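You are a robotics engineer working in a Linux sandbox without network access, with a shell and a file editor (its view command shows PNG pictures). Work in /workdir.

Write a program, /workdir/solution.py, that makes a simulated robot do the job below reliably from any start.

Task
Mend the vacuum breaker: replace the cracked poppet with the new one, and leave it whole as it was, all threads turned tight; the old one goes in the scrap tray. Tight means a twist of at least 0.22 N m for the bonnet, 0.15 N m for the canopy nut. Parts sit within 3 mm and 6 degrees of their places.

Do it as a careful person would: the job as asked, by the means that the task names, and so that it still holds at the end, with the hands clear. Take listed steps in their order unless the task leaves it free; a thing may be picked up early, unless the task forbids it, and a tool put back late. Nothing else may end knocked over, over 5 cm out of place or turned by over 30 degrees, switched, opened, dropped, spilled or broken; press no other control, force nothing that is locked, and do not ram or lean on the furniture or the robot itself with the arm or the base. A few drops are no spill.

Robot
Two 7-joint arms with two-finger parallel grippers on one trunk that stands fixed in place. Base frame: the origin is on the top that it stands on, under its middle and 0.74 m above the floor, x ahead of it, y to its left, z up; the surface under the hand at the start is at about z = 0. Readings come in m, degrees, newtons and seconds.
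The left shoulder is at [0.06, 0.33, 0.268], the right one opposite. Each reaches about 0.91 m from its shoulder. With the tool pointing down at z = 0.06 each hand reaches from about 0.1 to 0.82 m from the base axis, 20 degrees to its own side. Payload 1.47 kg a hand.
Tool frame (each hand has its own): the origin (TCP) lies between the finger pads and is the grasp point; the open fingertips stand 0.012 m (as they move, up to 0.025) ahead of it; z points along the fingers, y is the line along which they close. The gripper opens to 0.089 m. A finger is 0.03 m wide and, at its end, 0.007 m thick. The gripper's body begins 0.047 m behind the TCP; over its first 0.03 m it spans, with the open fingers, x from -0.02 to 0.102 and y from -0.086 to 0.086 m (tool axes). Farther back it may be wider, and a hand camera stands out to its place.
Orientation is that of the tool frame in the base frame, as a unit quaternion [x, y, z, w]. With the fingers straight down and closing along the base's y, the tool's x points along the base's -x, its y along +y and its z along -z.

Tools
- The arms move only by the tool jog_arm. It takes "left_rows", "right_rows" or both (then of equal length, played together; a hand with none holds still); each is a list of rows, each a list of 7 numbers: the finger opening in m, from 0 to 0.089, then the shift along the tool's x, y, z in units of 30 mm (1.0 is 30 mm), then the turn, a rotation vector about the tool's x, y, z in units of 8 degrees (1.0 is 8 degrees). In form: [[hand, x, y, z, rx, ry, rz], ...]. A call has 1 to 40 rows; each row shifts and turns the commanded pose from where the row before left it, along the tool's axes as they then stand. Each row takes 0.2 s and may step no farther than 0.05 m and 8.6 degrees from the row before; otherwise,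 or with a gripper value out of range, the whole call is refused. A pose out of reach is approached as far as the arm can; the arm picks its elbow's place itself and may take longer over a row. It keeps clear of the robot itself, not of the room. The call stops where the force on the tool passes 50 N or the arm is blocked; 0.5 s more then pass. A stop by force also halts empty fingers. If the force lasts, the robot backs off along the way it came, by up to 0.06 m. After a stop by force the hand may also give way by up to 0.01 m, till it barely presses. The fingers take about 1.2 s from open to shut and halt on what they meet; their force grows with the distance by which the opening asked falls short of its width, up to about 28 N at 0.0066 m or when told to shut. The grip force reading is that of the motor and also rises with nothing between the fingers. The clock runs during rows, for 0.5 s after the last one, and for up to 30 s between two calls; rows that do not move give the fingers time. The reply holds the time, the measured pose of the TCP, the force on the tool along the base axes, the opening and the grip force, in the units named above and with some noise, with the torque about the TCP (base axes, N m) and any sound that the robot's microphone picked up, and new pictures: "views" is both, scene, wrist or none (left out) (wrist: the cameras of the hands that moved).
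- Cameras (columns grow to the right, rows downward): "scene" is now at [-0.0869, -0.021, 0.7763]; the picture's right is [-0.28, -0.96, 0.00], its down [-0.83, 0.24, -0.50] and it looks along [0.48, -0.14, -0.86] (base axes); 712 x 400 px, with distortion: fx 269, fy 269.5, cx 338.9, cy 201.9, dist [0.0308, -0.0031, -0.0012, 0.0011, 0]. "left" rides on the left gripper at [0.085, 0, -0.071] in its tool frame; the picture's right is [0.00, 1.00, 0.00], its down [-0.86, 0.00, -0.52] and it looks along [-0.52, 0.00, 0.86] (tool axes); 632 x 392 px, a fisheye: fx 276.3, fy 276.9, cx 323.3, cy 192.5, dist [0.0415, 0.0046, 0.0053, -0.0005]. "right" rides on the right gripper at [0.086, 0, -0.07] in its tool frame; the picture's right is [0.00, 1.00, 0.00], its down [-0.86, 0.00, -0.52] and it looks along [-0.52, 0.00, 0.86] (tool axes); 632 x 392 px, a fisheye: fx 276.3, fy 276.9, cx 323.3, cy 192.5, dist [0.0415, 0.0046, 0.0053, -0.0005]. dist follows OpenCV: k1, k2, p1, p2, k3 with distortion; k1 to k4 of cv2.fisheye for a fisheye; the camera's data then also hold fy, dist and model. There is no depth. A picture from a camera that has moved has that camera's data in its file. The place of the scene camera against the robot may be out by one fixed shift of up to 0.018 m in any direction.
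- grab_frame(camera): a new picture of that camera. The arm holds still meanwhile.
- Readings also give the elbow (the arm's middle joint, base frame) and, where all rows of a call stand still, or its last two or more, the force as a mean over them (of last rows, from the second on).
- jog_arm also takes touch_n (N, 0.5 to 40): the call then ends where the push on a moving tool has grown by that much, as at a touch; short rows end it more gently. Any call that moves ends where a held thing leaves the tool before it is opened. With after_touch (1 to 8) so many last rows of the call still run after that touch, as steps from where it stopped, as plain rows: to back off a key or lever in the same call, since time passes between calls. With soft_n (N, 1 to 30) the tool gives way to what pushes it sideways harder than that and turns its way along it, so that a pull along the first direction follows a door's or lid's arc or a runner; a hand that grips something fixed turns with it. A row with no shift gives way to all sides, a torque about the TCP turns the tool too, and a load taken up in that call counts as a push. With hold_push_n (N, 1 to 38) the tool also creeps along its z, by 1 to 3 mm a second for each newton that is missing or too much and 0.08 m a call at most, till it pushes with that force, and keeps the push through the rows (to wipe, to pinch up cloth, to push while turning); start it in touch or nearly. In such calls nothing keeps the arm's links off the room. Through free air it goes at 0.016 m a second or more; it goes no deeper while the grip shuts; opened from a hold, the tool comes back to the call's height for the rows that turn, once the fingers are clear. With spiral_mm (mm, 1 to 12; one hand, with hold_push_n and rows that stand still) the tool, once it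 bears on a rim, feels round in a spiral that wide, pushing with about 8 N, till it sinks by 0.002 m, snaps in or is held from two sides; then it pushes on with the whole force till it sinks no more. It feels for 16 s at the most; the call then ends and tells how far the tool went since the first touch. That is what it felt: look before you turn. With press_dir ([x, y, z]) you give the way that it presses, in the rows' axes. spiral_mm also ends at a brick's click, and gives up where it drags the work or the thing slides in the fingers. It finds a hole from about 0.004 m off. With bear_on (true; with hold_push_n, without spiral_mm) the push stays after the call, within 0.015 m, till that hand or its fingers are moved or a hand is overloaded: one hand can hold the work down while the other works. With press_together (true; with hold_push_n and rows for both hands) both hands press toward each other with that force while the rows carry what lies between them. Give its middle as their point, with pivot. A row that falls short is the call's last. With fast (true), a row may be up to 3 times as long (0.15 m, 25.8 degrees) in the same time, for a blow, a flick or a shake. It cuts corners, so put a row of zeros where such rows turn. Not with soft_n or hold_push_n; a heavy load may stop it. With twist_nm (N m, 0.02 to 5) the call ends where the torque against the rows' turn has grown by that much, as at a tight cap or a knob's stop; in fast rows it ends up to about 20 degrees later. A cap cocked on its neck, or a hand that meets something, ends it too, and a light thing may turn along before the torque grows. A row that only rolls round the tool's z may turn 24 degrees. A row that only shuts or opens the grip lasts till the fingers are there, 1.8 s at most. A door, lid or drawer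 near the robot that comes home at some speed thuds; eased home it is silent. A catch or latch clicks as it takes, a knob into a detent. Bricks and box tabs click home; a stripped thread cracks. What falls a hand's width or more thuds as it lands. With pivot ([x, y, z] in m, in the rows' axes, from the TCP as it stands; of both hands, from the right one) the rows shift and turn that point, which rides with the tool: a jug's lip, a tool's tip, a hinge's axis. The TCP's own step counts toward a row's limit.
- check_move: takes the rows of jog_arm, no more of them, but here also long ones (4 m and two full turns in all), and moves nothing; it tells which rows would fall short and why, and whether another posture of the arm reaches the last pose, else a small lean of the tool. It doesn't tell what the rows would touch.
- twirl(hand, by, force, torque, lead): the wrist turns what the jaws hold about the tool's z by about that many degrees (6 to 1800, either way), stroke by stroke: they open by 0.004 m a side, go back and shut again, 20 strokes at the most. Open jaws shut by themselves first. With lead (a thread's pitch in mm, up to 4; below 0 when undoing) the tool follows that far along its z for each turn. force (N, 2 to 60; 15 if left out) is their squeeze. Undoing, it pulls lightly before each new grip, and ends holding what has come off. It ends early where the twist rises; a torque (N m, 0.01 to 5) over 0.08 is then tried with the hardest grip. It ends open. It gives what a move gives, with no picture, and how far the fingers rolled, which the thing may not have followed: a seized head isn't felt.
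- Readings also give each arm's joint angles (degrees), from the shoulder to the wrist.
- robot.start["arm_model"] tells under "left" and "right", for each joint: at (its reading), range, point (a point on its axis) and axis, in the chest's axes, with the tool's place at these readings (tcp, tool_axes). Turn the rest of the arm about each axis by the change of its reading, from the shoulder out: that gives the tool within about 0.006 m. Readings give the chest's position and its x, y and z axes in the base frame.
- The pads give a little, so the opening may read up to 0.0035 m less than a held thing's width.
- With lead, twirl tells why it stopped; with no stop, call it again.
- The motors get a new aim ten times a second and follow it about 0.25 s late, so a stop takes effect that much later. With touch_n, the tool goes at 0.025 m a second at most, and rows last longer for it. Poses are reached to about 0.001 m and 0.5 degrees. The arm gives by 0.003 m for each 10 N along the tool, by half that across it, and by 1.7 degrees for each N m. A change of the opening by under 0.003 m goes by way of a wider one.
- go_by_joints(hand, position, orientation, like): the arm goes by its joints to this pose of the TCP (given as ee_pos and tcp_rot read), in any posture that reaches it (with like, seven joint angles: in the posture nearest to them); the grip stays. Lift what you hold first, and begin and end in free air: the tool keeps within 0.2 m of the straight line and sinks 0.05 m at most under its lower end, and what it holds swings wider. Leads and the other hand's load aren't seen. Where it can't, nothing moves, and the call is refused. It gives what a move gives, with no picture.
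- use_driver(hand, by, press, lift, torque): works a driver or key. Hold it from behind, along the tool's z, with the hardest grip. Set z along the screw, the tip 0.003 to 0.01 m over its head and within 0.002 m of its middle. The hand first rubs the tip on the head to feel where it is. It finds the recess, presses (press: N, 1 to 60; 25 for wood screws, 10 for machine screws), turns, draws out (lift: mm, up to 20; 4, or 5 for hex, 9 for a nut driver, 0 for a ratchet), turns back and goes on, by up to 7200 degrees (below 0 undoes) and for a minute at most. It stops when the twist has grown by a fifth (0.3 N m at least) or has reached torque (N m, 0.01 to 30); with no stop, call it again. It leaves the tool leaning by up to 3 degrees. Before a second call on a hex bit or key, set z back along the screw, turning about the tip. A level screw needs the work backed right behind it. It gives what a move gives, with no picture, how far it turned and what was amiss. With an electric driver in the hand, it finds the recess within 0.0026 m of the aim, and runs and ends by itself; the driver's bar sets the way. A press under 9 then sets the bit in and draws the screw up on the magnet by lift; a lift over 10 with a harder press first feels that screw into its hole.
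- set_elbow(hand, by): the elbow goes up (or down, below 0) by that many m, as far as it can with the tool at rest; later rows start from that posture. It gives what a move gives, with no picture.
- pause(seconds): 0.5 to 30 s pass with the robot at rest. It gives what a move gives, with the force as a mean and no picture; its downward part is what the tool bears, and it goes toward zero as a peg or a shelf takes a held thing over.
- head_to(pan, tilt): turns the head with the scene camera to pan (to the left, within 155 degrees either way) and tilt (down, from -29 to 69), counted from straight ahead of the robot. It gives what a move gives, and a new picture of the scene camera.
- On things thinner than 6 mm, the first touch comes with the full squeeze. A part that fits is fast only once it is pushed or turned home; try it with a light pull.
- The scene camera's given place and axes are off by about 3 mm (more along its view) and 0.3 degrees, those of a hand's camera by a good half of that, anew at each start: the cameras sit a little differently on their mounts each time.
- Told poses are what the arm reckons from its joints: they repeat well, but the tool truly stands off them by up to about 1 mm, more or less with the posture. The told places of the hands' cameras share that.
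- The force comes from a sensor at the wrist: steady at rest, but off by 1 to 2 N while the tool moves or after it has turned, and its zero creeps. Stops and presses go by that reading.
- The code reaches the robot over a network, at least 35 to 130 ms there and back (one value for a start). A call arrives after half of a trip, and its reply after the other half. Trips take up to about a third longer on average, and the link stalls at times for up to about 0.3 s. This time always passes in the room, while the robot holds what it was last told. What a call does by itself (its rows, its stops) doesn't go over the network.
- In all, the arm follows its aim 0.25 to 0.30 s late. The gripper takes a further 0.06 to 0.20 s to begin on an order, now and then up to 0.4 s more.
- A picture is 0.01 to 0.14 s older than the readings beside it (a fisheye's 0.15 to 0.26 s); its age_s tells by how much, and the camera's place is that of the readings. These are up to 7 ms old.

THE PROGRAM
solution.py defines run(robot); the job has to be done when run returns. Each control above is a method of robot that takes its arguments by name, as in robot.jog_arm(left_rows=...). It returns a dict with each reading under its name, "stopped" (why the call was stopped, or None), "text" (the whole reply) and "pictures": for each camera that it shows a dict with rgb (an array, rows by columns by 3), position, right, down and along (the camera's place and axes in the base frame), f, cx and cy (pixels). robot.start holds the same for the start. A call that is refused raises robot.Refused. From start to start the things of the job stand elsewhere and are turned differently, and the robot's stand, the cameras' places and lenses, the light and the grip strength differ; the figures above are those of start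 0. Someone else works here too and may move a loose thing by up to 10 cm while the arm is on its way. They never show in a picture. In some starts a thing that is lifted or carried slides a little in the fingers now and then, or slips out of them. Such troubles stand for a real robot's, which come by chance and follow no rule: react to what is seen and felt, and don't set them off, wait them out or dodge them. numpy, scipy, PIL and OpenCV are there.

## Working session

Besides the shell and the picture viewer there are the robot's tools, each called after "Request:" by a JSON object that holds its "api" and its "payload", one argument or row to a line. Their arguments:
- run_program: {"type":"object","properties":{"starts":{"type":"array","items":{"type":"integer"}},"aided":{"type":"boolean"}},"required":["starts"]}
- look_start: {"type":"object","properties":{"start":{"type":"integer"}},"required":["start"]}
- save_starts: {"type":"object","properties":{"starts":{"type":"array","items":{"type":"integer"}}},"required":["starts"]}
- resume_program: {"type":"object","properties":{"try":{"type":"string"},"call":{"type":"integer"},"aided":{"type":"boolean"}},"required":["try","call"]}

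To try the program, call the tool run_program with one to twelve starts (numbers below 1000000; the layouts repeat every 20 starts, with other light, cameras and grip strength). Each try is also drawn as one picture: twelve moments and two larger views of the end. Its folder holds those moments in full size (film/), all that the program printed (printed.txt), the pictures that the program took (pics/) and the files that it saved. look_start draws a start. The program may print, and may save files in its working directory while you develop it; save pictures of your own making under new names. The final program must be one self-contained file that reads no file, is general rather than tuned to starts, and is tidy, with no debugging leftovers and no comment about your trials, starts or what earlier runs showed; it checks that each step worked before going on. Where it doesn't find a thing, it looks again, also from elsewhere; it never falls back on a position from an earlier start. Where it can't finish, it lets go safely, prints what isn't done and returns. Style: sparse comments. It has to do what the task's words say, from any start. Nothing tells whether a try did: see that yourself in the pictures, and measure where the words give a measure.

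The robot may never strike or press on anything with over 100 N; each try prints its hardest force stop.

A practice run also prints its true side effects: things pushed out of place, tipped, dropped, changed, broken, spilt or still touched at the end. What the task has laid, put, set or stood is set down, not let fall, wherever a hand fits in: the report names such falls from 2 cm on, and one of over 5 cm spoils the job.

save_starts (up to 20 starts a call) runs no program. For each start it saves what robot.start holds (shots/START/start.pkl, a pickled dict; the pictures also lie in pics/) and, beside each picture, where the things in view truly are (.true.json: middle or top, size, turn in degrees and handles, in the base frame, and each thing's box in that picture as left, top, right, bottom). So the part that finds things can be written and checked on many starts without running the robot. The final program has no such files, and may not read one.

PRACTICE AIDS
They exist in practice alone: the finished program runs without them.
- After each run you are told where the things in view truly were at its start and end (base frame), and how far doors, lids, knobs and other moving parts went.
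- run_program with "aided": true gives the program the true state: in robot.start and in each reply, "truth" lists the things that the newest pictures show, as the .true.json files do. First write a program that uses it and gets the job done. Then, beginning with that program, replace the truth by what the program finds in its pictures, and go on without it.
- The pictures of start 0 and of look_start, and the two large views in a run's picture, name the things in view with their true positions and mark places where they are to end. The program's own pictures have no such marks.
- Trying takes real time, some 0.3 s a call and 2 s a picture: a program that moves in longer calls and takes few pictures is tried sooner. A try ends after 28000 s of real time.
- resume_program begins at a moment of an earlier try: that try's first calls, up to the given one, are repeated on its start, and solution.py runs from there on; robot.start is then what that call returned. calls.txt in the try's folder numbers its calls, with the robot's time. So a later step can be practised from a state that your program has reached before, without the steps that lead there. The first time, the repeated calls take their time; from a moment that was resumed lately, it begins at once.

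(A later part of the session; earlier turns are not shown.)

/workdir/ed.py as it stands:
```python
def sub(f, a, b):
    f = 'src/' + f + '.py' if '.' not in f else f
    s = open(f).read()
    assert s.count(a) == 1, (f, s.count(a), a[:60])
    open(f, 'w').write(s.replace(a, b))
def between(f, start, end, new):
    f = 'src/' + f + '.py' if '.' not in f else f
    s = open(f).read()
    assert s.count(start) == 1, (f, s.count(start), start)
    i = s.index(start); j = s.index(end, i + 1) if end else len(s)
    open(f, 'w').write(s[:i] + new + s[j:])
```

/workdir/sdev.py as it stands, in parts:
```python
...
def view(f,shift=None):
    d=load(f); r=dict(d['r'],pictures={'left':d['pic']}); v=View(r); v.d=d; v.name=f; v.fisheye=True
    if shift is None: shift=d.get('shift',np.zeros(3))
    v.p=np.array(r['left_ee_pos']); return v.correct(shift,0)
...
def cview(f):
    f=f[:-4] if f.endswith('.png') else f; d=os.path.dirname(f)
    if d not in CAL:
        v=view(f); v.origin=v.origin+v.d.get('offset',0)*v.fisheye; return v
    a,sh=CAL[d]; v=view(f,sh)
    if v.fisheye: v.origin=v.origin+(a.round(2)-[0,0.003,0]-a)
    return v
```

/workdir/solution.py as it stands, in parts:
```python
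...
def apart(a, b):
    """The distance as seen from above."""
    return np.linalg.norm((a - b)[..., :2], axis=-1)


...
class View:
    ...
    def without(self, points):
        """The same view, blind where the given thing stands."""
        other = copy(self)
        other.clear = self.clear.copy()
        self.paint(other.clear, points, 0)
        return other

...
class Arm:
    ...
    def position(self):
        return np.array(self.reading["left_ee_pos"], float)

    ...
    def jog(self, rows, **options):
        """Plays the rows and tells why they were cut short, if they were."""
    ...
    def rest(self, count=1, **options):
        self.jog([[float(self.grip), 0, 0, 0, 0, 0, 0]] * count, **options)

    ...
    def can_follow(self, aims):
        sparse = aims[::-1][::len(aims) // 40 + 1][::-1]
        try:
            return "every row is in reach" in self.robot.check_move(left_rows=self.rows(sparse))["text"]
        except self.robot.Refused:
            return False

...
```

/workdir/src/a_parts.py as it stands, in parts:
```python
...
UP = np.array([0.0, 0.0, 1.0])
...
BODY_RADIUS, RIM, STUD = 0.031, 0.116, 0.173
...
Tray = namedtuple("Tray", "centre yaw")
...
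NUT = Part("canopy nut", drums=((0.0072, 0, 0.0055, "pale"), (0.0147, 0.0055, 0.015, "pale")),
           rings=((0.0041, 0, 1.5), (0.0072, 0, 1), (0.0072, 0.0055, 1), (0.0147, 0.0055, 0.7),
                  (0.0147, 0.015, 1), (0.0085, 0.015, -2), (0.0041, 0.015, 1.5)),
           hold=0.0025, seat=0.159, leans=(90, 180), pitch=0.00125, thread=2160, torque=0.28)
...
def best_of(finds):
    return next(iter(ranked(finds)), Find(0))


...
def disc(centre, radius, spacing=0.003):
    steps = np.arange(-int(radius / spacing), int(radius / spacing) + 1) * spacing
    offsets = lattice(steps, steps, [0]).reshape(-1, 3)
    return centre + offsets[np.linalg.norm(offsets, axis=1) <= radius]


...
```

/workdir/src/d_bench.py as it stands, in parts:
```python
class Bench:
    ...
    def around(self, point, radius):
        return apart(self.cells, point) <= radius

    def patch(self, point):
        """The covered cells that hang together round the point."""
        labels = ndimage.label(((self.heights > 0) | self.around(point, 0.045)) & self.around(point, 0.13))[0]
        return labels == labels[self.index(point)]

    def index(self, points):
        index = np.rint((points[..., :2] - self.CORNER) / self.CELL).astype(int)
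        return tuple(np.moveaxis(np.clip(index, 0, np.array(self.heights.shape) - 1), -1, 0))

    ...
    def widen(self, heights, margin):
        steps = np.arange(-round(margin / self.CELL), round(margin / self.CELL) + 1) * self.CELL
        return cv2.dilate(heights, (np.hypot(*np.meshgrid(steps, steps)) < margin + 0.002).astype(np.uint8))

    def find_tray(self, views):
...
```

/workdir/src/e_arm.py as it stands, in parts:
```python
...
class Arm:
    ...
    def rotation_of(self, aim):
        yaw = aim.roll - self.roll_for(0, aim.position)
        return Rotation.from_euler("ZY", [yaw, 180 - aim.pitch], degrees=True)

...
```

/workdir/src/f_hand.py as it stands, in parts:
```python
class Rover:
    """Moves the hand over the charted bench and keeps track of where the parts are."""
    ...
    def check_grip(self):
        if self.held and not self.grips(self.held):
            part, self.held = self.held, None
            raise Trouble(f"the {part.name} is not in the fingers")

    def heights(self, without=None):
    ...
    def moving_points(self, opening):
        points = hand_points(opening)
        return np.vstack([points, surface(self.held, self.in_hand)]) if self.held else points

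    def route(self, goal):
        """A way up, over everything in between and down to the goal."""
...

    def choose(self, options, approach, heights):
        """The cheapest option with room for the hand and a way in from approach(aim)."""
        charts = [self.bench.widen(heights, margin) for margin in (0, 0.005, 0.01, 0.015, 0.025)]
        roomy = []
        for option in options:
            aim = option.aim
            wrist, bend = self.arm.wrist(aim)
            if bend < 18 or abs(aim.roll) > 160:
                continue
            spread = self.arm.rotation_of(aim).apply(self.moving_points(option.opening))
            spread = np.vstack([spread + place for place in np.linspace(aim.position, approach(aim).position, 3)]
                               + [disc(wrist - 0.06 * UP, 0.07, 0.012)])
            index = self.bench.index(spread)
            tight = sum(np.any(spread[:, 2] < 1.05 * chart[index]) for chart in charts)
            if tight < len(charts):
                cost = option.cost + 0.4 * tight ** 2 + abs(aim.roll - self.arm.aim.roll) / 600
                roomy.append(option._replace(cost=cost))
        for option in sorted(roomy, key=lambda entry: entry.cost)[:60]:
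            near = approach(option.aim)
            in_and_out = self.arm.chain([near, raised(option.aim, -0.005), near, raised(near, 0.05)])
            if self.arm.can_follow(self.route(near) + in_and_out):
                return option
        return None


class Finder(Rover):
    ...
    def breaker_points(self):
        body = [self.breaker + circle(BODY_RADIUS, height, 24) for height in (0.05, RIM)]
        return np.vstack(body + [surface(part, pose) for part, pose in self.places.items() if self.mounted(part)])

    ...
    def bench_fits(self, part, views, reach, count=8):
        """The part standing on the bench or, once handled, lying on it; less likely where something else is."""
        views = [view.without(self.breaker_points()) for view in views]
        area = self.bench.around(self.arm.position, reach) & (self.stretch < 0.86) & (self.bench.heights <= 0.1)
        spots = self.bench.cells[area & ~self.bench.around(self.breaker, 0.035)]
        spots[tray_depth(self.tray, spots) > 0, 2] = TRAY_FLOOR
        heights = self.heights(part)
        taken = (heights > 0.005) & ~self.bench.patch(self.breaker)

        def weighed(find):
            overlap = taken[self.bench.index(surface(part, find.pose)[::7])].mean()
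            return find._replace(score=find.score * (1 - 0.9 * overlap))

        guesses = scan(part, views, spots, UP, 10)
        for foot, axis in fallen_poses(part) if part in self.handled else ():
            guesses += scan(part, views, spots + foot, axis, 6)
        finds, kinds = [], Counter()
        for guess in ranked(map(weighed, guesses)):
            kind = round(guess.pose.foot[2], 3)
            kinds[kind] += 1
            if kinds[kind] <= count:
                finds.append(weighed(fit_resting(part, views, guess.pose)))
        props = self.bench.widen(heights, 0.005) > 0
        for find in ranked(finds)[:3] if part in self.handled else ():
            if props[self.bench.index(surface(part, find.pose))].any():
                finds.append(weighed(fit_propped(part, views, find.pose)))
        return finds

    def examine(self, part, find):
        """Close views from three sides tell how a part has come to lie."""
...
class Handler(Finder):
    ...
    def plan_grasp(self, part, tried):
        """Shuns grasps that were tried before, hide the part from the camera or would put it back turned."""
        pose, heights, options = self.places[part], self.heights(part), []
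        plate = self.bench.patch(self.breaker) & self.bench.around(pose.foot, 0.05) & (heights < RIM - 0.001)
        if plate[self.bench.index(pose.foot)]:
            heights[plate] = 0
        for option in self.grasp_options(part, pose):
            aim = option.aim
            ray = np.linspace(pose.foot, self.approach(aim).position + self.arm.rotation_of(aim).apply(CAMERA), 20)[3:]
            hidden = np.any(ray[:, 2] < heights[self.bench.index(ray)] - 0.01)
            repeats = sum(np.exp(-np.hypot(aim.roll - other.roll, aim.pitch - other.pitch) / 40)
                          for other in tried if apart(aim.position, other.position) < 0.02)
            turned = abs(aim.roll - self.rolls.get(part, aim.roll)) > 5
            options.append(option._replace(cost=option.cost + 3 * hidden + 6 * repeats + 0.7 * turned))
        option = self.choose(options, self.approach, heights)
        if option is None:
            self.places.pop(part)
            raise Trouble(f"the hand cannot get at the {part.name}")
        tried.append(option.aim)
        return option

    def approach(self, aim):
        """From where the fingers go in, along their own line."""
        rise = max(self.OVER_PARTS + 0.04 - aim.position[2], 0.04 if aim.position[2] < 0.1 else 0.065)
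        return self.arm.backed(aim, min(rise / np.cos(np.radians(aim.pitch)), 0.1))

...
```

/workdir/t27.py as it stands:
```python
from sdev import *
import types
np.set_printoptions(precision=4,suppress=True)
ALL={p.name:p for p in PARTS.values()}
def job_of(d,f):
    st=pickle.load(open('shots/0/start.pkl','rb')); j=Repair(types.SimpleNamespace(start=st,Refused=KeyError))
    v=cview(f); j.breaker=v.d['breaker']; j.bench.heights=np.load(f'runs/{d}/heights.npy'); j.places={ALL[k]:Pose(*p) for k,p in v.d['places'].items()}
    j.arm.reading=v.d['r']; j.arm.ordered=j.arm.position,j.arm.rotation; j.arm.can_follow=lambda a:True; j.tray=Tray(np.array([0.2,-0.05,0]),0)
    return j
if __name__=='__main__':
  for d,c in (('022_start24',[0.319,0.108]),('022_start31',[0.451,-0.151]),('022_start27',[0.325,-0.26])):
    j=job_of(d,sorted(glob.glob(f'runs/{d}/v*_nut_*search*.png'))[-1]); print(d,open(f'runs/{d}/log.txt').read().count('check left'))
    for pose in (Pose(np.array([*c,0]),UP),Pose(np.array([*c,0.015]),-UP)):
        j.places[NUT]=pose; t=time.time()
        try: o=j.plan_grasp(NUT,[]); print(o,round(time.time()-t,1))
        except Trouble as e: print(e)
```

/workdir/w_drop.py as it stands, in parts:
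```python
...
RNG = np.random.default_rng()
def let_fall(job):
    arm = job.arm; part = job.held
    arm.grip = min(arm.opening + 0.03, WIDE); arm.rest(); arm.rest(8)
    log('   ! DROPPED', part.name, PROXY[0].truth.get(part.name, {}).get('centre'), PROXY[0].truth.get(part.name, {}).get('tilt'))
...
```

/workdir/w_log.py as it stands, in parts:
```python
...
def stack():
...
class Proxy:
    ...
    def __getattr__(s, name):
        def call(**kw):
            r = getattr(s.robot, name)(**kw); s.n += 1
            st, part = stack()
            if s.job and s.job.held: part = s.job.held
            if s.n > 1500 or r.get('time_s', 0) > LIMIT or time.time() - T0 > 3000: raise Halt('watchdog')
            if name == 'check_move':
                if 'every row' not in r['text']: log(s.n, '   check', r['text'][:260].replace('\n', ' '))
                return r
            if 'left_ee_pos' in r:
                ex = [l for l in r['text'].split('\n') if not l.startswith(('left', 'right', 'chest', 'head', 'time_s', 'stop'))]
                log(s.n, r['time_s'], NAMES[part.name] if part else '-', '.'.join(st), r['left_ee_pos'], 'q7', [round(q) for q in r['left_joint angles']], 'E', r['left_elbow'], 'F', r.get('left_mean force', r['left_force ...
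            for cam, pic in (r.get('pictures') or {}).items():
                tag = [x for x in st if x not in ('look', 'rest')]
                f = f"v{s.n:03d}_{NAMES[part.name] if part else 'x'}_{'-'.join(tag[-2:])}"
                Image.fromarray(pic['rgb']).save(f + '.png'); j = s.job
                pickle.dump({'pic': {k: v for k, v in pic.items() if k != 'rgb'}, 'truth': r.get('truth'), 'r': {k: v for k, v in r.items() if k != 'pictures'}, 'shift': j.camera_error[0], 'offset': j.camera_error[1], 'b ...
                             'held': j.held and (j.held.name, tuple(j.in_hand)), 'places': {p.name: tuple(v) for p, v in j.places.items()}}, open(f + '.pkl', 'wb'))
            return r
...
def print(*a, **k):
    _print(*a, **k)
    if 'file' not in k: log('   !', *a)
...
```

```bash
cd /workdir && for f in runs/*/log.txt; do grep -H "held thing left" $f | grep -v let_fall | sed 's/ q7 .* o / o /; s/; the commanded pose is now the measured one//; s/(left hand): the held thing left the tool//; s/runs.//; s/.log.txt//; s/STOP stopped//' | cut -c1-210; done | tail -70
```

```text
013_start0:161 312.2 new insert.travel [0.1466, -0.1965, 0.1431] o 0.0  new:[0.141, -0.196, 0.029],85,0  in row 3  
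014_start18:157 315.2 new insert.travel [0.4185, -0.1546, 0.1948] o 0.0  new:[0.462, -0.294, 0.015],-141,108  in row 8  
014_start9:190 376.2 bon pick.seize.move [0.1999, -0.1261, 0.11] o 0.0  bon:[0.202, -0.12, 0.034],6,0  in row 5  
017_start18:110 188.6 new work_a.pick.park.set_down.lower [0.2987, -0.1243, 0.0753] o 0.0  new:[0.32, -0.143, 0.029],-109,0  in row 16  ['hardest press of base, trunk or arm so far: 53 N']
017_start8:400 606.0 new work_a.pick.park.travel [0.2568, -0.1773, 0.1372] o 0.0  new:[0.231, -0.117, 0.019],-25,108  in row 4  
018_start3:119 214.0 new work_a.park.set_down.lower [0.23, -0.1707, 0.0773] o 0.0  new:[0.177, -0.13, 0.015],-91,108  in row 17  
019_start0:133 223.6 new work_a.park.travel [0.2349, -0.2657, 0.1508] o 0.0  new:[0.212, -0.258, 0.029],99,0  in row 15  
019_start0:330 561.2 new work_a.pick.park.travel [0.13, -0.1489, 0.126] o 0.0  new:[0.143, -0.161, 0.029],-74,0  in row 17  
019_start14:186 249.9 new work_a.upset.topple.travel [0.3682, -0.2502, 0.1648] o 0.0  new:[0.492, -0.309, 0.029],61,0  in row 16  
019_start3:131 210.1 new work_a.upset.topple.travel [0.1845, -0.1321, 0.1582] o 0.0  new:[0.25, -0.111, 0.029],-21,0 tray:[0.256, -0.012, 0.014],70,0  in row 23  
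019_start3:229 374.7 new work_a.upset.topple.travel [0.2211, -0.1585, 0.1544] o 0.0  new:[0.259, -0.095, 0.029],44,0 tray:[0.256, -0.01, 0.014],70,0  in row 25  
019_start3:275 465.8 new work_a.pick.park.travel [0.2282, -0.1669, 0.1427] o 0.0  new:[0.156, -0.232, 0.029],-75,0  in row 15  
019_start3:404 655.6 new work_a.upset.topple.travel [0.2271, -0.1543, 0.1594] o 0.0  new:[0.303, -0.179, 0.032],121,9  in row 16  ['heard: thud']
020_start23:84 168.3 nut park.travel [0.2756, -0.1345, 0.1164] o 0.0  nut:[0.282, -0.132, 0.008],131,0  in row 37  ['heard: thud']
021_start24:444 1408.0 new pick.park.travel [0.086, 0.1457, 0.1365] o 0.0  new:[0.055, 0.149, 0.015],-100,108  in row 11  ['heard: thud']
021_start30:336 670.0 bon pick.seize.seize.move [0.1661, 0.182, 0.1095] o 0.0  bon:[0.12, 0.203, 0.028],-17,90  in row 5  
023_start9:262 376.2 nut work_a.upset.park.set_down.lower [0.2445, -0.1747, 0.0535] o 0.0  nut:[0.245, -0.176, 0.008],-150,0  in row 14  
025_start9:100 197.4 nut work_c.travel [0.2646, -0.1551, 0.1025] o 0.0  nut:[0.267, -0.155, 0.008],-62,0  in row 24  
027_start34:436 914.5 nut pick.seize.move [0.3786, 0.0359, 0.1108] o 0.0  nut:[0.381, 0.035, 0.008],-58,0  in row 6  
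027_start39:126 267.2 bon park.travel [0.3048, -0.2357, 0.1241] o 0.0  bon:[0.394, -0.345, 0.028],17,90  in row 37  
030_start9:100 197.4 nut work_c.carry.travel [0.2649, -0.1547, 0.1407] o 0.0  nut:[0.275, -0.155, 0.008],-96,0  in row 23  ['heard: thud']
030_start9:359 653.9 nut work_c.pick.park.set_down.lower [0.2123, -0.163, 0.0909] o 0.0  nut:[0.193, -0.123, 0.008],8,180  in row 7  
031_start0:141 287.6 bon work_c.pick.seize.move [0.1879, 0.0727, 0.11] o 0.0  bon:[0.125, 0.004, 0.028],-42,90  in row 5  
031_start0:220 447.8 bon work_c.carry.travel [0.1762, 0.1012, 0.125] o 0.0  bon:[0.181, 0.269, 0.023],-46,126  in row 14  
031_start16:321 497.0 bon work_c.pick.park.travel [0.0748, 0.1285, 0.1647] o 0.0  bon:[0.074, 0.128, 0.028],94,90  in row 13  ['heard: thud']
031_start16:533 995.5 bon work_c.pick.park.set_down.lower [0.0745, 0.1315, 0.1085] o 0.0  bon:[0.058, 0.127, 0.028],94,90  in row 11  
031_start4:100 183.8 nut work_c.carry.travel [0.3185, -0.0012, 0.1826] o 0.0  nut:[0.263, 0.034, 0.008],132,180  in row 10  ['heard: thud']
031_start4:436 767.4 nut work_c.pick.park.travel [0.1871, -0.1684, 0.1194] o 0.0  nut:[0.246, -0.167, 0.008],162,180  in row 11  ['heard: thud']
031_start4:616 1126.0 nut work_c.pick.seize.move [0.1522, -0.1553, 0.109] o 0.0  nut:[0.115, -0.121, 0.008],-48,180  in row 6  
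032_start21:84 158.9 nut park.travel [0.3512, 0.0126, 0.1271] o 0.0  nut:[0.298, -0.004, 0.015],126,90 tray:[0.24, -0.057, 0.014],-173,0  in row 10  ['heard: thud']
032_start30:175 346.9 bon insert.travel [0.288, -0.0993, 0.1372] o 0.0  can:[0.154, -0.151, 0.019],164,0 bon:[0.213, -0.104, 0.027],42,90 old:[0.284, -0.126, 0.033],-100,0 tray:[0.284, -0.124, 0.014],-92,0  in 
```

```bash
cd /workdir && cp -r src src_032 && python3 - <<'P'
from ed import *
f='src/f_hand.py'
between(f,'    def choose(self','        for option in sorted(roomy','''    def choose(self, options, approach, heights, solid=None):
        """The cheapest option with a way in from approach(aim); on that way, what is not solid may be grazed."""
        charts = [self.bench.widen(heights, margin) for margin in (0, 0.005, 0.01, 0.015, 0.025)]
        charts = 1.05 * np.dstack([heights if solid is None else solid] + charts)
        roomy = []
        for option in options:
            aim = option.aim
            wrist, bend = self.arm.wrist(aim)
            if bend < 18 or abs(aim.roll) > 160:
                continue
            spread = self.arm.rotation_of(aim).apply(self.moving_points(option.opening))
            stages = [spread + place for place in np.linspace(approach(aim).position, aim.position, 3)]
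            clashes = np.array([np.sum(points[:, 2:] < charts[self.bench.index(points)], 0)
                                for points in [disc(wrist - 0.06 * UP, 0.07, 0.012)] + stages])
            if not clashes[:, 0].any() and not clashes[:2, 1].any():
                cost = 0.4 * clashes.any(0).sum() ** 2 + np.interp(clashes[:, 1].sum(), [0, 1, 200], [0, 12, 32])
                roomy.append(option._replace(cost=option.cost + cost + abs(aim.roll - self.arm.aim.roll) / 600))
''')
sub(f,'''        plate = self.bench.patch(self.breaker) & self.bench.around(pose.foot, 0.05) & (heights < RIM - 0.001)
        if plate''','''        plate = self.bench.patch(self.breaker) & self.bench.around(pose.foot, 0.05) & (heights < RIM - 0.001)
        solid = -self.bench.widen(-heights * ~ndimage.binary_dilation(plate, iterations=4, mask=heights < RIM - 0.001), 0.01)
        if plate''')
sub(f,'option = self.choose(options, self.approach, heights)','option = self.choose(options, self.approach, heights, solid)')
P
cat > t36.py <<'P'
from t27 import *
d='032_start21'
j=job_of(d,f'runs/{d}/v107_nut_search-examine.png')
vs=[cview(f) for f in sorted(glob.glob(f'runs/{d}/v10[147]*.png'))]
j.handled.add(NUT)
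for tray in (Tray(np.array([0.25,-0.055,0]),0),j.bench.find_tray(vs)):
    j.tray=tray; j.places.pop(NUT,0); print(tray)
    f=best_of(j.bench_fits(NUT,vs,0.03,18)); print(f); j.places[NUT]=f.pose
    tried=[]
    for i in range(5):
        t=time.time(); o=j.plan_grasp(NUT,tried); print(o,round(time.time()-t,1))
P
grep find_tray runs/032_start21/log.txt | head -2; python3 t36.py
```

```text
   # find_tray (Tray(centre=array([ 0.25 , -0.055,  0.   ]), yaw=0), [0.25, -0.053, 0.014]) cpu 0.2
Tray(centre=array([ 0.25 , -0.055,  0.   ]), yaw=0)
Find(score=np.float64(0.3606926410746655), pose=Pose(foot=array([ 0.305 , -0.0004,  0.0147]), axis=array([-0.8039, -0.5947,  0.    ])), edge=np.float64(0.48512677552514427))
Option(aim=Aim(position=array([ 0.2963, -0.0068,  0.0294]), roll=np.float64(-88.55393226968695), pitch=0), opening=0.0494, cost=np.float64(26.825070146255637), by_rim=False) 0.1
Option(aim=Aim(position=array([ 0.2931, -0.0092,  0.0297]), roll=np.float64(91.97552502694509), pitch=-15), opening=0.0494, cost=np.float64(27.556119345173958), by_rim=False) 0.1
Option(aim=Aim(position=array([ 0.284 , -0.0159,  0.0301]), roll=np.float64(92.89172203525379), pitch=-45), opening=0.0494, cost=np.float64(31.780076905820867), by_rim=False) 0.1
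Option(aim=Aim(position=array([ 0.2931, -0.0092,  0.0297]), roll=np.float64(-88.02447497305492), pitch=15), opening=0.0494, cost=np.float64(32.02790167213358), by_rim=False) 0.1
Option(aim=Aim(position=array([ 0.2963, -0.0068,  0.0294]), roll=np.float64(91.44606773031308), pitch=0), opening=0.0494, cost=np.float64(34.13128396684972), by_rim=False) 0.1
Tray(centre=array([ 0.24 , -0.055,  0.   ]), yaw=10)
Find(score=np.float64(0.43122554227050625), pose=Pose(foot=array([ 0.305 , -0.0004,  0.0147]), axis=array([-0.8039, -0.5947,  0.    ])), edge=np.float64(0.48512677552514427))
Option(aim=Aim(position=array([ 0.2963, -0.0068,  0.0294]), roll=np.float64(-88.55393226968695), pitch=0), opening=0.0494, cost=np.float64(10.722557583441569), by_rim=False) 0.1
Option(aim=Aim(position=array([ 0.2963, -0.0068,  0.0294]), roll=np.float64(91.44606773031308), pitch=0), opening=0.0494, cost=np.float64(11.892720334600845), by_rim=False) 0.1
Option(aim=Aim(position=array([ 0.2963, -0.0068,  0.0294]), roll=np.float64(-88.55393226968695), pitch=0), opening=0.0494, cost=np.float64(16.789211562671024), by_rim=False) 0.1
Option(aim=Aim(position=array([ 0.2963, -0.0068,  0.0294]), roll=np.float64(91.44606773031308), pitch=0), opening=0.0494, cost=np.float64(17.959374313830303), by_rim=False) 0.1
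Option(aim=Aim(position=array([ 0.2996, -0.0044,  0.0297]), roll=np.float64(-89.0836366919333), pitch=-15), opening=0.0494, cost=np.float64(22.063420533218597), by_rim=False) 0.1
```

```bash
cd /workdir && python3 - <<'P'
from ed import *
f='src/f_hand.py'
between(f,'        plate = self.bench.patch','        for option in self.grasp_options','''        plate = self.bench.patch(self.breaker) & (heights < RIM - 0.001)
        solid = -self.bench.widen(-heights * ~plate, 0.01)
        if plate[self.bench.index(pose.foot)]:
            heights[plate & self.bench.around(pose.foot, 0.05)] = 0
''')
sub(f,'''        views = [view.without(self.breaker_points()) for view in views]
        area =''','''        views = [view.without(self.breaker_points()) for view in views]
        tray = self.bench.find_tray(views)
        if tray and apart(tray.centre, self.arm.position) < 0.13:
            self.tray = tray
        area =''')
P
cat >> w_drop.py <<'P'
if MODE == 'd':
    LIMIT = 2600
    DONE = set()
    _travel = Rover.travel
    def travel(self, goal):
        st, _ = stack(); part = self.held; arm = self.arm
        kind = [s for s in st if s in ('park', 'scrap', 'insert')]
        if part and kind and 'pick' not in st and (kind[0], part) not in DONE:
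            DONE.add((kind[0], part))
            if RNG.random() < P_SLIP:
                way = self.route(goal); way = way[:RNG.integers(1, len(way) + 1)]
                arm.jog(arm.rows(way))
                for k in range(20):
                    aim = arm.aim._replace(position=arm.aim.position + np.append(RNG.normal(0, 0.025, 2), 0))
                    aim = max(self.route(aim), key=lambda a: a.position[2] - 0.2 * apart(a.position, aim.position))
                    if arm.can_follow(self.route(aim)): arm.jog(arm.rows(self.route(aim))); break
                d = RNG.uniform(0, 2 * np.pi); a = RNG.uniform(5, 30); n = int(a / 7) + 1
                if apart(arm.position, self.breaker) < 0.13 and arm.position[2] < 0.17: a = min(a, 8)
                rows = [[0.0, 0, 0, 0, float(np.cos(d) * a / n / 8), float(np.sin(d) * a / n / 8), 0]] * n
                arm.jog(rows); let_fall(self)
                arm.jog([[0.0, 0, 0, 0, -r[4], -r[5], 0] for r in rows]); arm.grip = 0; arm.rest(6); self.check_grip()
        _travel(self, goal)
    Rover.travel = travel
P
sed -i 's/time.time() - T0 > 3000/time.time() - T0 > 6000/' w_log.py
sed -i "s/elif l.startswith('# placing_aim') and 'None' not in l: .*/elif l.startswith('# lower'): out+='v '/" ev4.sh
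(cat src/*.py w_log.py; echo "MODE='d'; P_SLIP=0.6"; cat w_drop.py) > solution.py
```

```text
(no output)
```

Request:
{"api": "run_program", "payload": {
  "starts": [0,1,2,3,5,6,7,8,10,11],
  "aided": true
}}

```text
start 0: the program ran to its end; ended at 1779 s after 998 calls; force stops 0; side effects: none; picture: runs/033_start0/film.png
truly, at the start (base frame, m): new poppet middle [0.144, -0.197, 0.029], turned 83.0 degrees; canopy middle [0.42, -0.173, 0.14], turned -90.0 degrees; canopy nut middle [0.42, -0.173, 0.167], turned -90.0 degrees; scrap top [0.307, -0.138, 0.004], turned 58.0 degrees; handle flange middle [0.265, -0.008, 0.019], turned -90.0 degrees; blue cartridge middle [0.345, -0.008, 0.025], turned -90.0 degrees; faucet handle middle [0.425, -0.008, 0.017], turned -90.0 degrees; bonnet nut middle [0.345, 0.067, 0.011], turned -90.0 degrees; scrap tray middle [0.307, -0.138, 0.014], turned 58.0 degrees; seat seal middle [0.265, 0.067, 0.005], turned -90.0 degrees; red button middle [0.425, 0.067, 0.008], turned -90.0 degrees; spout cap middle [0.5, 0.062, 0.01], turned -90.0 degrees; swivel spout middle [0.285, 0.24, 0.053], turned 0.0 degrees
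truly, at the end (base frame, m): canopy middle [0.421, -0.174, 0.14], turned 91.0 degrees; bonnet middle [0.42, -0.173, 0.139], turned -173.0 degrees; canopy nut middle [0.42, -0.173, 0.167], turned 17.0 degrees; cracked poppet middle [0.306, -0.136, 0.033], turned 39.0 degrees; scrap top [0.302, -0.137, 0.004], turned 60.0 degrees; scrap tray middle [0.302, -0.137, 0.014], turned 60.0 degrees; blue cartridge middle [0.345, -0.008, 0.025], turned -90.0 degrees; handle flange middle [0.261, 0.004, 0.019], turned -95.0 degrees; faucet handle middle [0.425, -0.008, 0.017], turned -90.0 degrees; bonnet nut middle [0.345, 0.067, 0.011], turned -90.0 degrees; seat seal middle [0.265, 0.067, 0.005], turned -90.0 degrees; red button middle [0.425, 0.067, 0.008], turned -90.0 degrees; spout cap middle [0.5, 0.062, 0.01], turned -90.0 degrees; leaflet middle [0.607, -0.33, 0.133], turned -84.0 degrees; swivel spout middle [0.285, 0.24, 0.053], turned 0.0 degrees
Trying again: the canopy nut is not in the fingers.
Trying again: the canopy is not in the fingers.
Trying again: the bonnet is not in the fingers.
Trying again: the cracked poppet is not in the fingers.
Trying again: the canopy is not in the fingers.
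Trying again: the canopy nut is not in the fingers.
The vacuum breaker is mended.

start 1: the program ran to its end; ended at 1213 s after 554 calls; force stops 0; side effects: none; picture: runs/033_start1/film.png
truly, at the start (base frame, m): new poppet middle [0.23, -0.234, 0.029], turned -163.0 degrees; canopy middle [0.42, -0.073, 0.14], turned -90.0 degrees; bonnet middle [0.42, -0.073, 0.139], turned -90.0 degrees; canopy nut middle [0.42, -0.073, 0.167], turned -90.0 degrees; scrap top [0.25, -0.053, 0.004], turned -175.0 degrees; faucet handle middle [0.425, 0.092, 0.017], turned -90.0 degrees; blue cartridge middle [0.345, 0.092, 0.025], turned -90.0 degrees; spout cap middle [0.5, 0.162, 0.01], turned -90.0 degrees; red button middle [0.425, 0.167, 0.008], turned -90.0 degrees; bonnet nut middle [0.345, 0.167, 0.011], turned -90.0 degrees; scrap tray middle [0.25, -0.053, 0.014], turned -175.0 degrees; leaflet middle [0.619, -0.184, 0.133], turned -84.0 degrees; handle flange middle [0.265, 0.092, 0.019], turned -90.0 degrees; seat seal middle [0.265, 0.167, 0.005], turned -90.0 degrees
truly, at the end (base frame, m): new poppet middle [0.23, -0.234, 0.029], turned -163.0 degrees; canopy middle [0.33, -0.23, 0.019], turned -107.0 degrees; bonnet middle [0.18, -0.161, 0.034], turned -147.0 degrees; canopy nut middle [0.374, 0.03, 0.008], turned 29.0 degrees; cracked poppet middle [0.252, -0.132, 0.036], turned -94.0 degrees; scrap top [0.25, -0.053, 0.004], turned -175.0 degrees; scrap tray middle [0.25, -0.053, 0.014], turned -175.0 degrees; handle flange middle [0.265, 0.092, 0.019], turned -90.0 degrees; blue cartridge middle [0.345, 0.092, 0.025], turned -90.0 degrees; faucet handle middle [0.425, 0.092, 0.017], turned -90.0 degrees; seat seal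 middle [0.265, 0.167, 0.005], turned -90.0 degrees; leaflet middle [0.619, -0.184, 0.133], turned -84.0 degrees; bonnet nut middle [0.345, 0.167, 0.011], turned -90.0 degrees; red button middle [0.425, 0.167, 0.008], turned -90.0 degrees
Trying again: the cracked poppet is not in the fingers.
Trying again: the cracked poppet was not found.
Trying again: the cracked poppet was not found.
Trying again: the cracked poppet was not found.
Stopped: the cracked poppet was not found. Not done: scrap the cracked poppet; fit the new poppet; fit the bonnet; fit the canopy; fit the canopy nut; check on the cracked poppet

start 2: the program ran to its end; ended at 960 s after 1501 calls; force stops 0; side effects: none; picture: runs/033_start2/film.png
truly, at the start (base frame, m): new poppet middle [0.206, -0.2, 0.029], turned 27.0 degrees; canopy middle [0.37, -0.073, 0.14], turned -90.0 degrees; canopy nut middle [0.37, -0.073, 0.167], turned -90.0 degrees; scrap top [0.23, -0.023, 0.004], turned -90.0 degrees; faucet handle middle [0.375, 0.092, 0.017], turned -90.0 degrees; leaflet middle [0.572, -0.248, 0.133], turned -86.0 degrees; blue cartridge middle [0.295, 0.092, 0.025], turned -90.0 degrees; red button middle [0.375, 0.167, 0.008], turned -90.0 degrees; spout cap middle [0.45, 0.162, 0.01], turned -90.0 degrees; bonnet nut middle [0.295, 0.167, 0.011], turned -90.0 degrees; handle flange middle [0.215, 0.092, 0.019], turned -90.0 degrees; scrap tray middle [0.23, -0.023, 0.014], turned -90.0 degrees; seat seal middle [0.215, 0.167, 0.005], turned -90.0 degrees
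truly, at the end (base frame, m): new poppet middle [0.369, -0.072, 0.104], turned -109.0 degrees; canopy middle [0.296, -0.244, 0.019], turned -105.0 degrees; bonnet middle [0.166, -0.197, 0.028], turned -3.0 degrees; canopy nut middle [0.276, -0.13, 0.008], turned 130.0 degrees; cracked poppet middle [0.23, -0.025, 0.033], turned -175.0 degrees; scrap top [0.23, -0.023, 0.004], turned -90.0 degrees; scrap tray middle [0.23, -0.023, 0.014], turned -90.0 degrees; handle flange middle [0.215, 0.092, 0.019], turned -90.0 degrees; blue cartridge middle [0.295, 0.092, 0.025], turned -90.0 degrees; faucet handle middle [0.375, 0.092, 0.017], turned -90.0 degrees; seat seal middle [0.215, 0.167, 0.005], turned -90.0 degrees; bonnet nut middle [0.295, 0.167, 0.011], turned -90.0 degrees; leaflet middle [0.572, -0.248, 0.133], turned -86.0 degrees; red button middle [0.375, 0.167, 0.008], turned -90.0 degrees
Trying again: the bonnet is not in the fingers.
Trying again: the bonnet is not in the fingers.
Trying again: the cracked poppet is not in the fingers.
Trying again: the bonnet is not in the fingers.
Trying again: there is no free spot for the bonnet.
Trying again: there is no free spot for the bonnet.
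Trying again: there is no free spot for the bonnet.
                                                   ^^^^^^^^^^^^^^^^^^^^^^
<run_path>.Halt: watchdog

start 3: the program ran to its end; ended at 1585 s after 822 calls; force stops 0; side effects: none; picture: runs/033_start3/film.png
truly, at the start (base frame, m): new poppet middle [0.203, -0.125, 0.029], turned -178.0 degrees; canopy middle [0.37, -0.073, 0.14], turned -90.0 degrees; bonnet middle [0.37, -0.073, 0.139], turned -90.0 degrees; canopy nut middle [0.37, -0.073, 0.167], turned -90.0 degrees; scrap top [0.255, -0.014, 0.004], turned 70.0 degrees; faucet handle middle [0.375, 0.092, 0.017], turned -90.0 degrees; blue cartridge middle [0.295, 0.092, 0.025], turned -90.0 degrees; red button middle [0.375, 0.167, 0.008], turned -90.0 degrees; spout cap middle [0.45, 0.162, 0.01], turned -90.0 degrees; leaflet middle [0.571, -0.172, 0.133], turned -98.0 degrees; bonnet nut middle [0.295, 0.167, 0.011], turned -90.0 degrees; scrap tray middle [0.255, -0.014, 0.014], turned 70.0 degrees; handle flange middle [0.215, 0.092, 0.019], turned -90.0 degrees; seat seal middle [0.215, 0.167, 0.005], turned -90.0 degrees; swivel spout middle [0.235, 0.34, 0.053], turned 0.0 degrees; leaflet middle [0.591, 0.367, 0.133], turned -90.0 degrees
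truly, at the end (base frame, m): new poppet middle [0.203, -0.125, 0.029], turned -178.0 degrees; canopy middle [0.275, -0.23, 0.019], turned -144.0 degrees; bonnet middle [0.327, -0.413, 0.028], turned 146.0 degrees; canopy nut middle [0.275, -0.134, 0.008], turned 70.0 degrees; cracked poppet middle [0.37, -0.073, 0.104], turned -90.0 degrees; scrap top [0.255, -0.014, 0.004], turned 70.0 degrees; faucet handle middle [0.375, 0.092, 0.017], turned -90.0 degrees; red button middle [0.375, 0.167, 0.008], turned -90.0 degrees; blue cartridge middle [0.295, 0.092, 0.025], turned -90.0 degrees; bonnet nut middle [0.295, 0.167, 0.011], turned -90.0 degrees; spout cap middle [0.45, 0.162, 0.01], turned -90.0 degrees; handle flange middle [0.215, 0.092, 0.019], turned -90.0 degrees; seat seal middle [0.215, 0.167, 0.005], turned -90.0 degrees; scrap tray middle [0.255, -0.014, 0.014], turned 70.0 degrees; swivel spout middle [0.235, 0.34, 0.053], turned 0.0 degrees; leaflet middle [0.591, 0.367, 0.133], turned -90.0 degrees
Trying again: the canopy nut is not in the fingers.
Trying again: the canopy nut is not in the fingers.
Trying again: the canopy nut is not in the fingers.
Trying again: the canopy is not in the fingers.
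Trying again: the canopy is not in the fingers.
Trying again: the bonnet is not in the fingers.
Trying again: the hand cannot get at the bonnet.
Trying again: the arm fell short.
Trying again: the hand cannot get at the bonnet.
Stopped: the hand cannot get at the bonnet. Not done: take off the bonnet; scrap the cracked poppet; fit the new poppet; fit the bonnet; fit the canopy; fit the canopy nut; check on the cracked poppet

start 5: the program ran to its end; ended at 1962 s after 1198 calls; force stops 0; side effects: none; picture: runs/033_start5/film.png
truly, at the start (base frame, m): new poppet middle [0.157, -0.196, 0.029], turned -112.0 degrees; canopy middle [0.32, -0.073, 0.14], turned -90.0 degrees; bonnet middle [0.32, -0.073, 0.139], turned -90.0 degrees; canopy nut middle [0.32, -0.073, 0.167], turned -90.0 degrees; scrap top [0.169, -0.069, 0.004], turned -179.0 degrees; leaflet middle [0.526, -0.227, 0.133], turned -91.0 degrees; faucet handle middle [0.325, 0.092, 0.017], turned -90.0 degrees; spout cap middle [0.4, 0.162, 0.01], turned -90.0 degrees; red button middle [0.325, 0.167, 0.008], turned -90.0 degrees; blue cartridge middle [0.245, 0.092, 0.025], turned -90.0 degrees
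truly, at the end (base frame, m): canopy middle [0.321, -0.074, 0.14], turned 127.0 degrees; bonnet middle [0.32, -0.073, 0.139], turned 166.0 degrees; canopy nut middle [0.32, -0.073, 0.167], turned 82.0 degrees; cracked poppet middle [0.164, -0.07, 0.033], turned -108.0 degrees; scrap top [0.16, -0.072, 0.004], turned -174.0 degrees; scrap tray middle [0.16, -0.072, 0.014], turned -174.0 degrees; handle flange middle [0.153, 0.103, 0.019], turned -90.0 degrees; blue cartridge middle [0.245, 0.092, 0.025], turned -90.0 degrees; faucet handle middle [0.327, 0.094, 0.017], turned -91.0 degrees; seat seal middle [0.165, 0.167, 0.005], turned -90.0 degrees; bonnet nut middle [0.245, 0.167, 0.011], turned -90.0 degrees; red button middle [0.33, 0.168, 0.008], turned -92.0 degrees; spout cap middle [0.4, 0.162, 0.01], turned -90.0 degrees; leaflet middle [0.526, -0.227, 0.133], turned -91.0 degrees
Trying again: the canopy nut is not in the fingers.
Trying again: the bonnet is not in the fingers.
Trying again: the new poppet is not in the fingers.
Trying again: the arm fell short.
Trying again: the canopy is not in the fingers.
The vacuum breaker is mended.

start 6: the program ran to its end; ended at 2005 s after 1502 calls; force stops 0; side effects: none; picture: runs/033_start6/film.png
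truly, at the start (base frame, m): new poppet middle [0.198, -0.185, 0.029], turned -113.0 degrees; canopy middle [0.37, -0.073, 0.14], turned -90.0 degrees; canopy nut middle [0.37, -0.073, 0.167], turned -90.0 degrees; scrap top [0.242, -0.029, 0.004], turned -80.0 degrees; leaflet middle [0.577, -0.251, 0.133], turned -88.0 degrees; faucet handle middle [0.375, 0.092, 0.017], turned -90.0 degrees; blue cartridge middle [0.295, 0.092, 0.025], turned -90.0 degrees; handle flange middle [0.215, 0.092, 0.019], turned -90.0 degrees; scrap tray middle [0.242, -0.029, 0.014], turned -80.0 degrees; bonnet nut middle [0.295, 0.167, 0.011], turned -90.0 degrees; red button middle [0.375, 0.167, 0.008], turned -90.0 degrees; seat seal middle [0.215, 0.167, 0.005], turned -90.0 degrees; spout cap middle [0.45, 0.162, 0.01], turned -90.0 degrees
truly, at the end (base frame, m): new poppet middle [0.198, -0.185, 0.029], turned -113.0 degrees; canopy middle [0.395, -0.301, 0.019], turned 138.0 degrees; bonnet middle [0.37, -0.073, 0.139], turned -90.0 degrees; canopy nut middle [0.276, -0.135, 0.008], turned 143.0 degrees; scrap top [0.242, -0.029, 0.004], turned -80.0 degrees; leaflet middle [0.601, -0.259, 0.133], turned -91.0 degrees; scrap tray middle [0.242, -0.029, 0.014], turned -80.0 degrees; faucet handle middle [0.375, 0.092, 0.017], turned -90.0 degrees; blue cartridge middle [0.295, 0.092, 0.025], turned -90.0 degrees; handle flange middle [0.215, 0.092, 0.019], turned -90.0 degrees; red button middle [0.375, 0.167, 0.008], turned -90.0 degrees; bonnet nut middle [0.295, 0.167, 0.011], turned -90.0 degrees
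Trying again: the canopy nut is not in the fingers.
Trying again: the arm fell short.
Trying again: the canopy is not in the fingers.
Trying again: the canopy was not found.
Trying again: the canopy was not found.
Trying again: the canopy was not found.
                                                   ^^^^^^^^^^^^^^^^^^^^^^
<run_path>.Halt: watchdog

start 7: the program ran to its end; ended at 2120 s after 952 calls; force stops 0; side effects: none; picture: runs/033_start7/film.png
truly, at the start (base frame, m): new poppet middle [0.245, -0.295, 0.029], turned -170.0 degrees; canopy middle [0.42, -0.173, 0.14], turned -90.0 degrees; canopy nut middle [0.42, -0.173, 0.167], turned -90.0 degrees; scrap top [0.28, -0.123, 0.004], turned -90.0 degrees; faucet handle middle [0.425, -0.008, 0.017], turned -90.0 degrees; blue cartridge middle [0.345, -0.008, 0.025], turned -90.0 degrees; bonnet nut middle [0.345, 0.067, 0.011], turned -90.0 degrees; red button middle [0.425, 0.067, 0.008], turned -90.0 degrees; handle flange middle [0.265, -0.008, 0.019], turned -90.0 degrees; spout cap middle [0.5, 0.062, 0.01], turned -90.0 degrees; seat seal middle [0.265, 0.067, 0.005], turned -90.0 degrees; scrap tray middle [0.28, -0.123, 0.014], turned -90.0 degrees; leaflet middle [0.638, -0.274, 0.133], turned -92.0 degrees; swivel spout middle [0.285, 0.24, 0.053], turned 0.0 degrees
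truly, at the end (base frame, m): new poppet middle [0.419, -0.173, 0.104], turned -150.0 degrees; canopy middle [0.154, -0.152, 0.019], turned -115.0 degrees; bonnet middle [0.409, -0.341, 0.023], turned 34.0 degrees; canopy nut middle [0.324, -0.231, 0.008], turned 131.0 degrees; cracked poppet middle [0.275, -0.131, 0.033], turned 14.0 degrees; scrap top [0.279, -0.132, 0.004], turned -92.0 degrees; faucet handle middle [0.425, -0.008, 0.017], turned -90.0 degrees; blue cartridge middle [0.358, 0.011, 0.025], turned -92.0 degrees; red button middle [0.425, 0.067, 0.008], turned -90.0 degrees; bonnet nut middle [0.345, 0.067, 0.011], turned -90.0 degrees; spout cap middle [0.5, 0.062, 0.01], turned -90.0 degrees; handle flange middle [0.261, -0.007, 0.019], turned -89.0 degrees; seat seal middle [0.265, 0.067, 0.005], turned -90.0 degrees; swivel spout middle [0.285, 0.24, 0.053], turned 0.0 degrees; scrap tray middle [0.279, -0.132, 0.014], turned -92.0 degrees; leaflet middle [0.641, 0.267, 0.133], turned -90.0 degrees
Trying again: the bonnet is not in the fingers.
Trying again: the bonnet is not in the fingers.
Trying again: the cracked poppet is not in the fingers.
Trying again: the bonnet is not in the fingers.
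Trying again: the hand cannot get at the bonnet.
Trying again: the hand cannot get at the bonnet.
Trying again: the hand cannot get at the bonnet.
Stopped: the hand cannot get at the bonnet. Not done: fit the bonnet; fit the canopy; fit the canopy nut; check on the cracked poppet

start 8: the program ran to its end; ended at 2104 s after 964 calls; force stops 0; side effects: fc core cold tipped; fc core cold was pushed out of place; vb bonnet was dropped, not set down; vb canopy was dropped, not set down; vb nut was dropped, not set down; picture: runs/033_start8/film.png
truly, at the start (base frame, m): new poppet middle [0.17, -0.28, 0.029], turned -40.0 degrees; canopy middle [0.37, -0.173, 0.14], turned -90.0 degrees; canopy nut middle [0.37, -0.173, 0.167], turned -90.0 degrees; scrap top [0.23, -0.123, 0.004], turned -90.0 degrees; blue cartridge middle [0.295, -0.008, 0.025], turned -90.0 degrees; faucet handle middle [0.375, -0.008, 0.017], turned -90.0 degrees; handle flange middle [0.215, -0.008, 0.019], turned -90.0 degrees; bonnet nut middle [0.295, 0.067, 0.011], turned -90.0 degrees; scrap tray middle [0.23, -0.123, 0.014], turned -90.0 degrees; red button middle [0.375, 0.067, 0.008], turned -90.0 degrees; seat seal middle [0.215, 0.067, 0.005], turned -90.0 degrees; spout cap middle [0.45, 0.062, 0.01], turned -90.0 degrees; swivel spout middle [0.235, 0.24, 0.053], turned 0.0 degrees
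truly, at the end (base frame, m): new poppet middle [0.17, -0.28, 0.029], turned -39.0 degrees; canopy middle [0.1, -0.152, 0.019], turned -39.0 degrees; bonnet middle [0.179, 0.244, 0.023], turned 156.0 degrees; canopy nut middle [0.275, -0.22, 0.008], turned 55.0 degrees; cracked poppet middle [0.37, -0.173, 0.104], turned -90.0 degrees; scrap top [0.226, -0.114, 0.004], turned -87.0 degrees; scrap tray middle [0.226, -0.114, 0.014], turned -87.0 degrees; handle flange middle [0.214, -0.008, 0.019], turned -90.0 degrees; blue cartridge middle [0.269, -0.021, 0.01], turned 64.0 degrees; faucet handle middle [0.375, -0.008, 0.017], turned -90.0 degrees; seat seal middle [0.215, 0.067, 0.005], turned -90.0 degrees; bonnet nut middle [0.301, 0.1, 0.011], turned -77.0 degrees; red button middle [0.375, 0.067, 0.008], turned -90.0 degrees; spout cap middle [0.45, 0.062, 0.01], turned -90.0 degrees; swivel spout middle [0.235, 0.24, 0.053], turned 0.0 degrees; leaflet middle [0.59, -0.26, 0.133], turned -87.0 degrees
Trying again: the canopy nut is not in the fingers.
Trying again: the canopy is not in the fingers.
Trying again: the canopy was not found.
Trying again: the bonnet is not in the fingers.
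Trying again: the bonnet was not found.
Trying again: the bonnet was not found.
Trying again: the bonnet was not found.
Stopped: the bonnet was not found. Not done: take off the bonnet; scrap the cracked poppet; fit the new poppet; fit the bonnet; fit the canopy; fit the canopy nut; check on the cracked poppet

start 10: the program ran to its end; ended at 2267 s after 942 calls; force stops 0; side effects: none; picture: runs/033_start10/film.png
truly, at the start (base frame, m): new poppet middle [0.28, -0.236, 0.029], turned -118.0 degrees; canopy middle [0.42, -0.173, 0.14], turned -90.0 degrees; canopy nut middle [0.42, -0.173, 0.167], turned -90.0 degrees; scrap top [0.28, -0.123, 0.004], turned -90.0 degrees; faucet handle middle [0.425, -0.008, 0.017], turned -90.0 degrees; blue cartridge middle [0.345, -0.008, 0.025], turned -90.0 degrees; handle flange middle [0.265, -0.008, 0.019], turned -90.0 degrees; bonnet nut middle [0.345, 0.067, 0.011], turned -90.0 degrees; red button middle [0.425, 0.067, 0.008], turned -90.0 degrees; scrap tray middle [0.28, -0.123, 0.014], turned -90.0 degrees; spout cap middle [0.5, 0.062, 0.01], turned -90.0 degrees; leaflet middle [0.59, -0.231, 0.133], turned -89.0 degrees; seat seal middle [0.265, 0.067, 0.005], turned -90.0 degrees; swivel spout middle [0.285, 0.24, 0.053], turned 0.0 degrees
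truly, at the end (base frame, m): new poppet middle [0.419, -0.173, 0.104], turned -104.0 degrees; canopy middle [0.17, -0.161, 0.019], turned -124.0 degrees; bonnet middle [0.292, -0.171, 0.032], turned 177.0 degrees; canopy nut middle [0.38, -0.065, 0.008], turned -81.0 degrees; cracked poppet middle [0.297, -0.118, 0.033], turned -101.0 degrees; scrap top [0.297, -0.12, 0.004], turned -91.0 degrees; scrap tray middle [0.297, -0.12, 0.014], turned -91.0 degrees; handle flange middle [0.265, -0.008, 0.019], turned -90.0 degrees; blue cartridge middle [0.339, 0.012, 0.025], turned -105.0 degrees; faucet handle middle [0.425, -0.008, 0.017], turned -90.0 degrees; leaflet middle [0.59, -0.231, 0.133], turned -89.0 degrees; bonnet nut middle [0.345, 0.067, 0.011], turned -90.0 degrees; seat seal middle [0.265, 0.067, 0.005], turned -90.0 degrees; red button middle [0.425, 0.067, 0.008], turned -90.0 degrees; spout cap middle [0.5, 0.062, 0.01], turned -90.0 degrees
Trying again: the canopy nut is not in the fingers.
Trying again: the canopy is not in the fingers.
Trying again: the bonnet is not in the fingers.
Trying again: the bonnet was not found.
Trying again: the bonnet was not found.
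Trying again: the bonnet was not found.
Stopped: the bonnet was not found. Not done: fit the bonnet; fit the canopy; fit the canopy nut; check on the cracked poppet

start 11: the program ran to its end; ended at 716 s after 624 calls; force stops 0; side effects: none; picture: runs/033_start11/film.png
truly, at the start (base frame, m): new poppet middle [0.287, -0.21, 0.029], turned -85.0 degrees; canopy middle [0.37, -0.073, 0.14], turned -90.0 degrees; canopy nut middle [0.37, -0.073, 0.167], turned -90.0 degrees; scrap top [0.191, -0.06, 0.004], turned 125.0 degrees; blue cartridge middle [0.295, 0.092, 0.025], turned -90.0 degrees; faucet handle middle [0.375, 0.092, 0.017], turned -90.0 degrees; handle flange middle [0.215, 0.092, 0.019], turned -90.0 degrees; bonnet nut middle [0.295, 0.167, 0.011], turned -90.0 degrees; red button middle [0.375, 0.167, 0.008], turned -90.0 degrees; seat seal middle [0.215, 0.167, 0.005], turned -90.0 degrees; leaflet middle [0.564, -0.179, 0.133], turned -100.0 degrees; scrap tray middle [0.191, -0.06, 0.014], turned 125.0 degrees; spout cap middle [0.45, 0.162, 0.01], turned -90.0 degrees
truly, at the end (base frame, m): new poppet middle [0.287, -0.21, 0.029], turned -85.0 degrees; canopy middle [0.089, -0.243, 0.019], turned -75.0 degrees; bonnet middle [0.37, -0.073, 0.139], turned -90.0 degrees; canopy nut middle [0.28, -0.01, 0.008], turned 137.0 degrees; scrap top [0.191, -0.06, 0.004], turned 125.0 degrees; leaflet middle [0.564, -0.179, 0.133], turned -100.0 degrees; faucet handle middle [0.375, 0.092, 0.017], turned -90.0 degrees; blue cartridge middle [0.295, 0.092, 0.025], turned -90.0 degrees; scrap tray middle [0.191, -0.06, 0.014], turned 125.0 degrees; handle flange middle [0.215, 0.092, 0.019], turned -90.0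 degrees; red button middle [0.375, 0.167, 0.008], turned -90.0 degrees; bonnet nut middle [0.295, 0.167, 0.011], turned -90.0 degrees; spout cap middle [0.45, 0.162, 0.01], turned -90.0 degrees; seat seal middle [0.215, 0.167, 0.005], turned -90.0 degrees
Trying again: the canopy nut is not in the fingers.
Trying again: the canopy is not in the fingers.
Trying again: the hand cannot get at the canopy.
Trying again: the hand cannot get at the canopy.
Trying again: the hand cannot get at the canopy.
Stopped: the hand cannot get at the canopy. Not done: take off the canopy; take off the bonnet; scrap the cracked poppet; fit the new poppet; fit the bonnet; fit the canopy; fit the canopy nut; check on the cracked poppet
```

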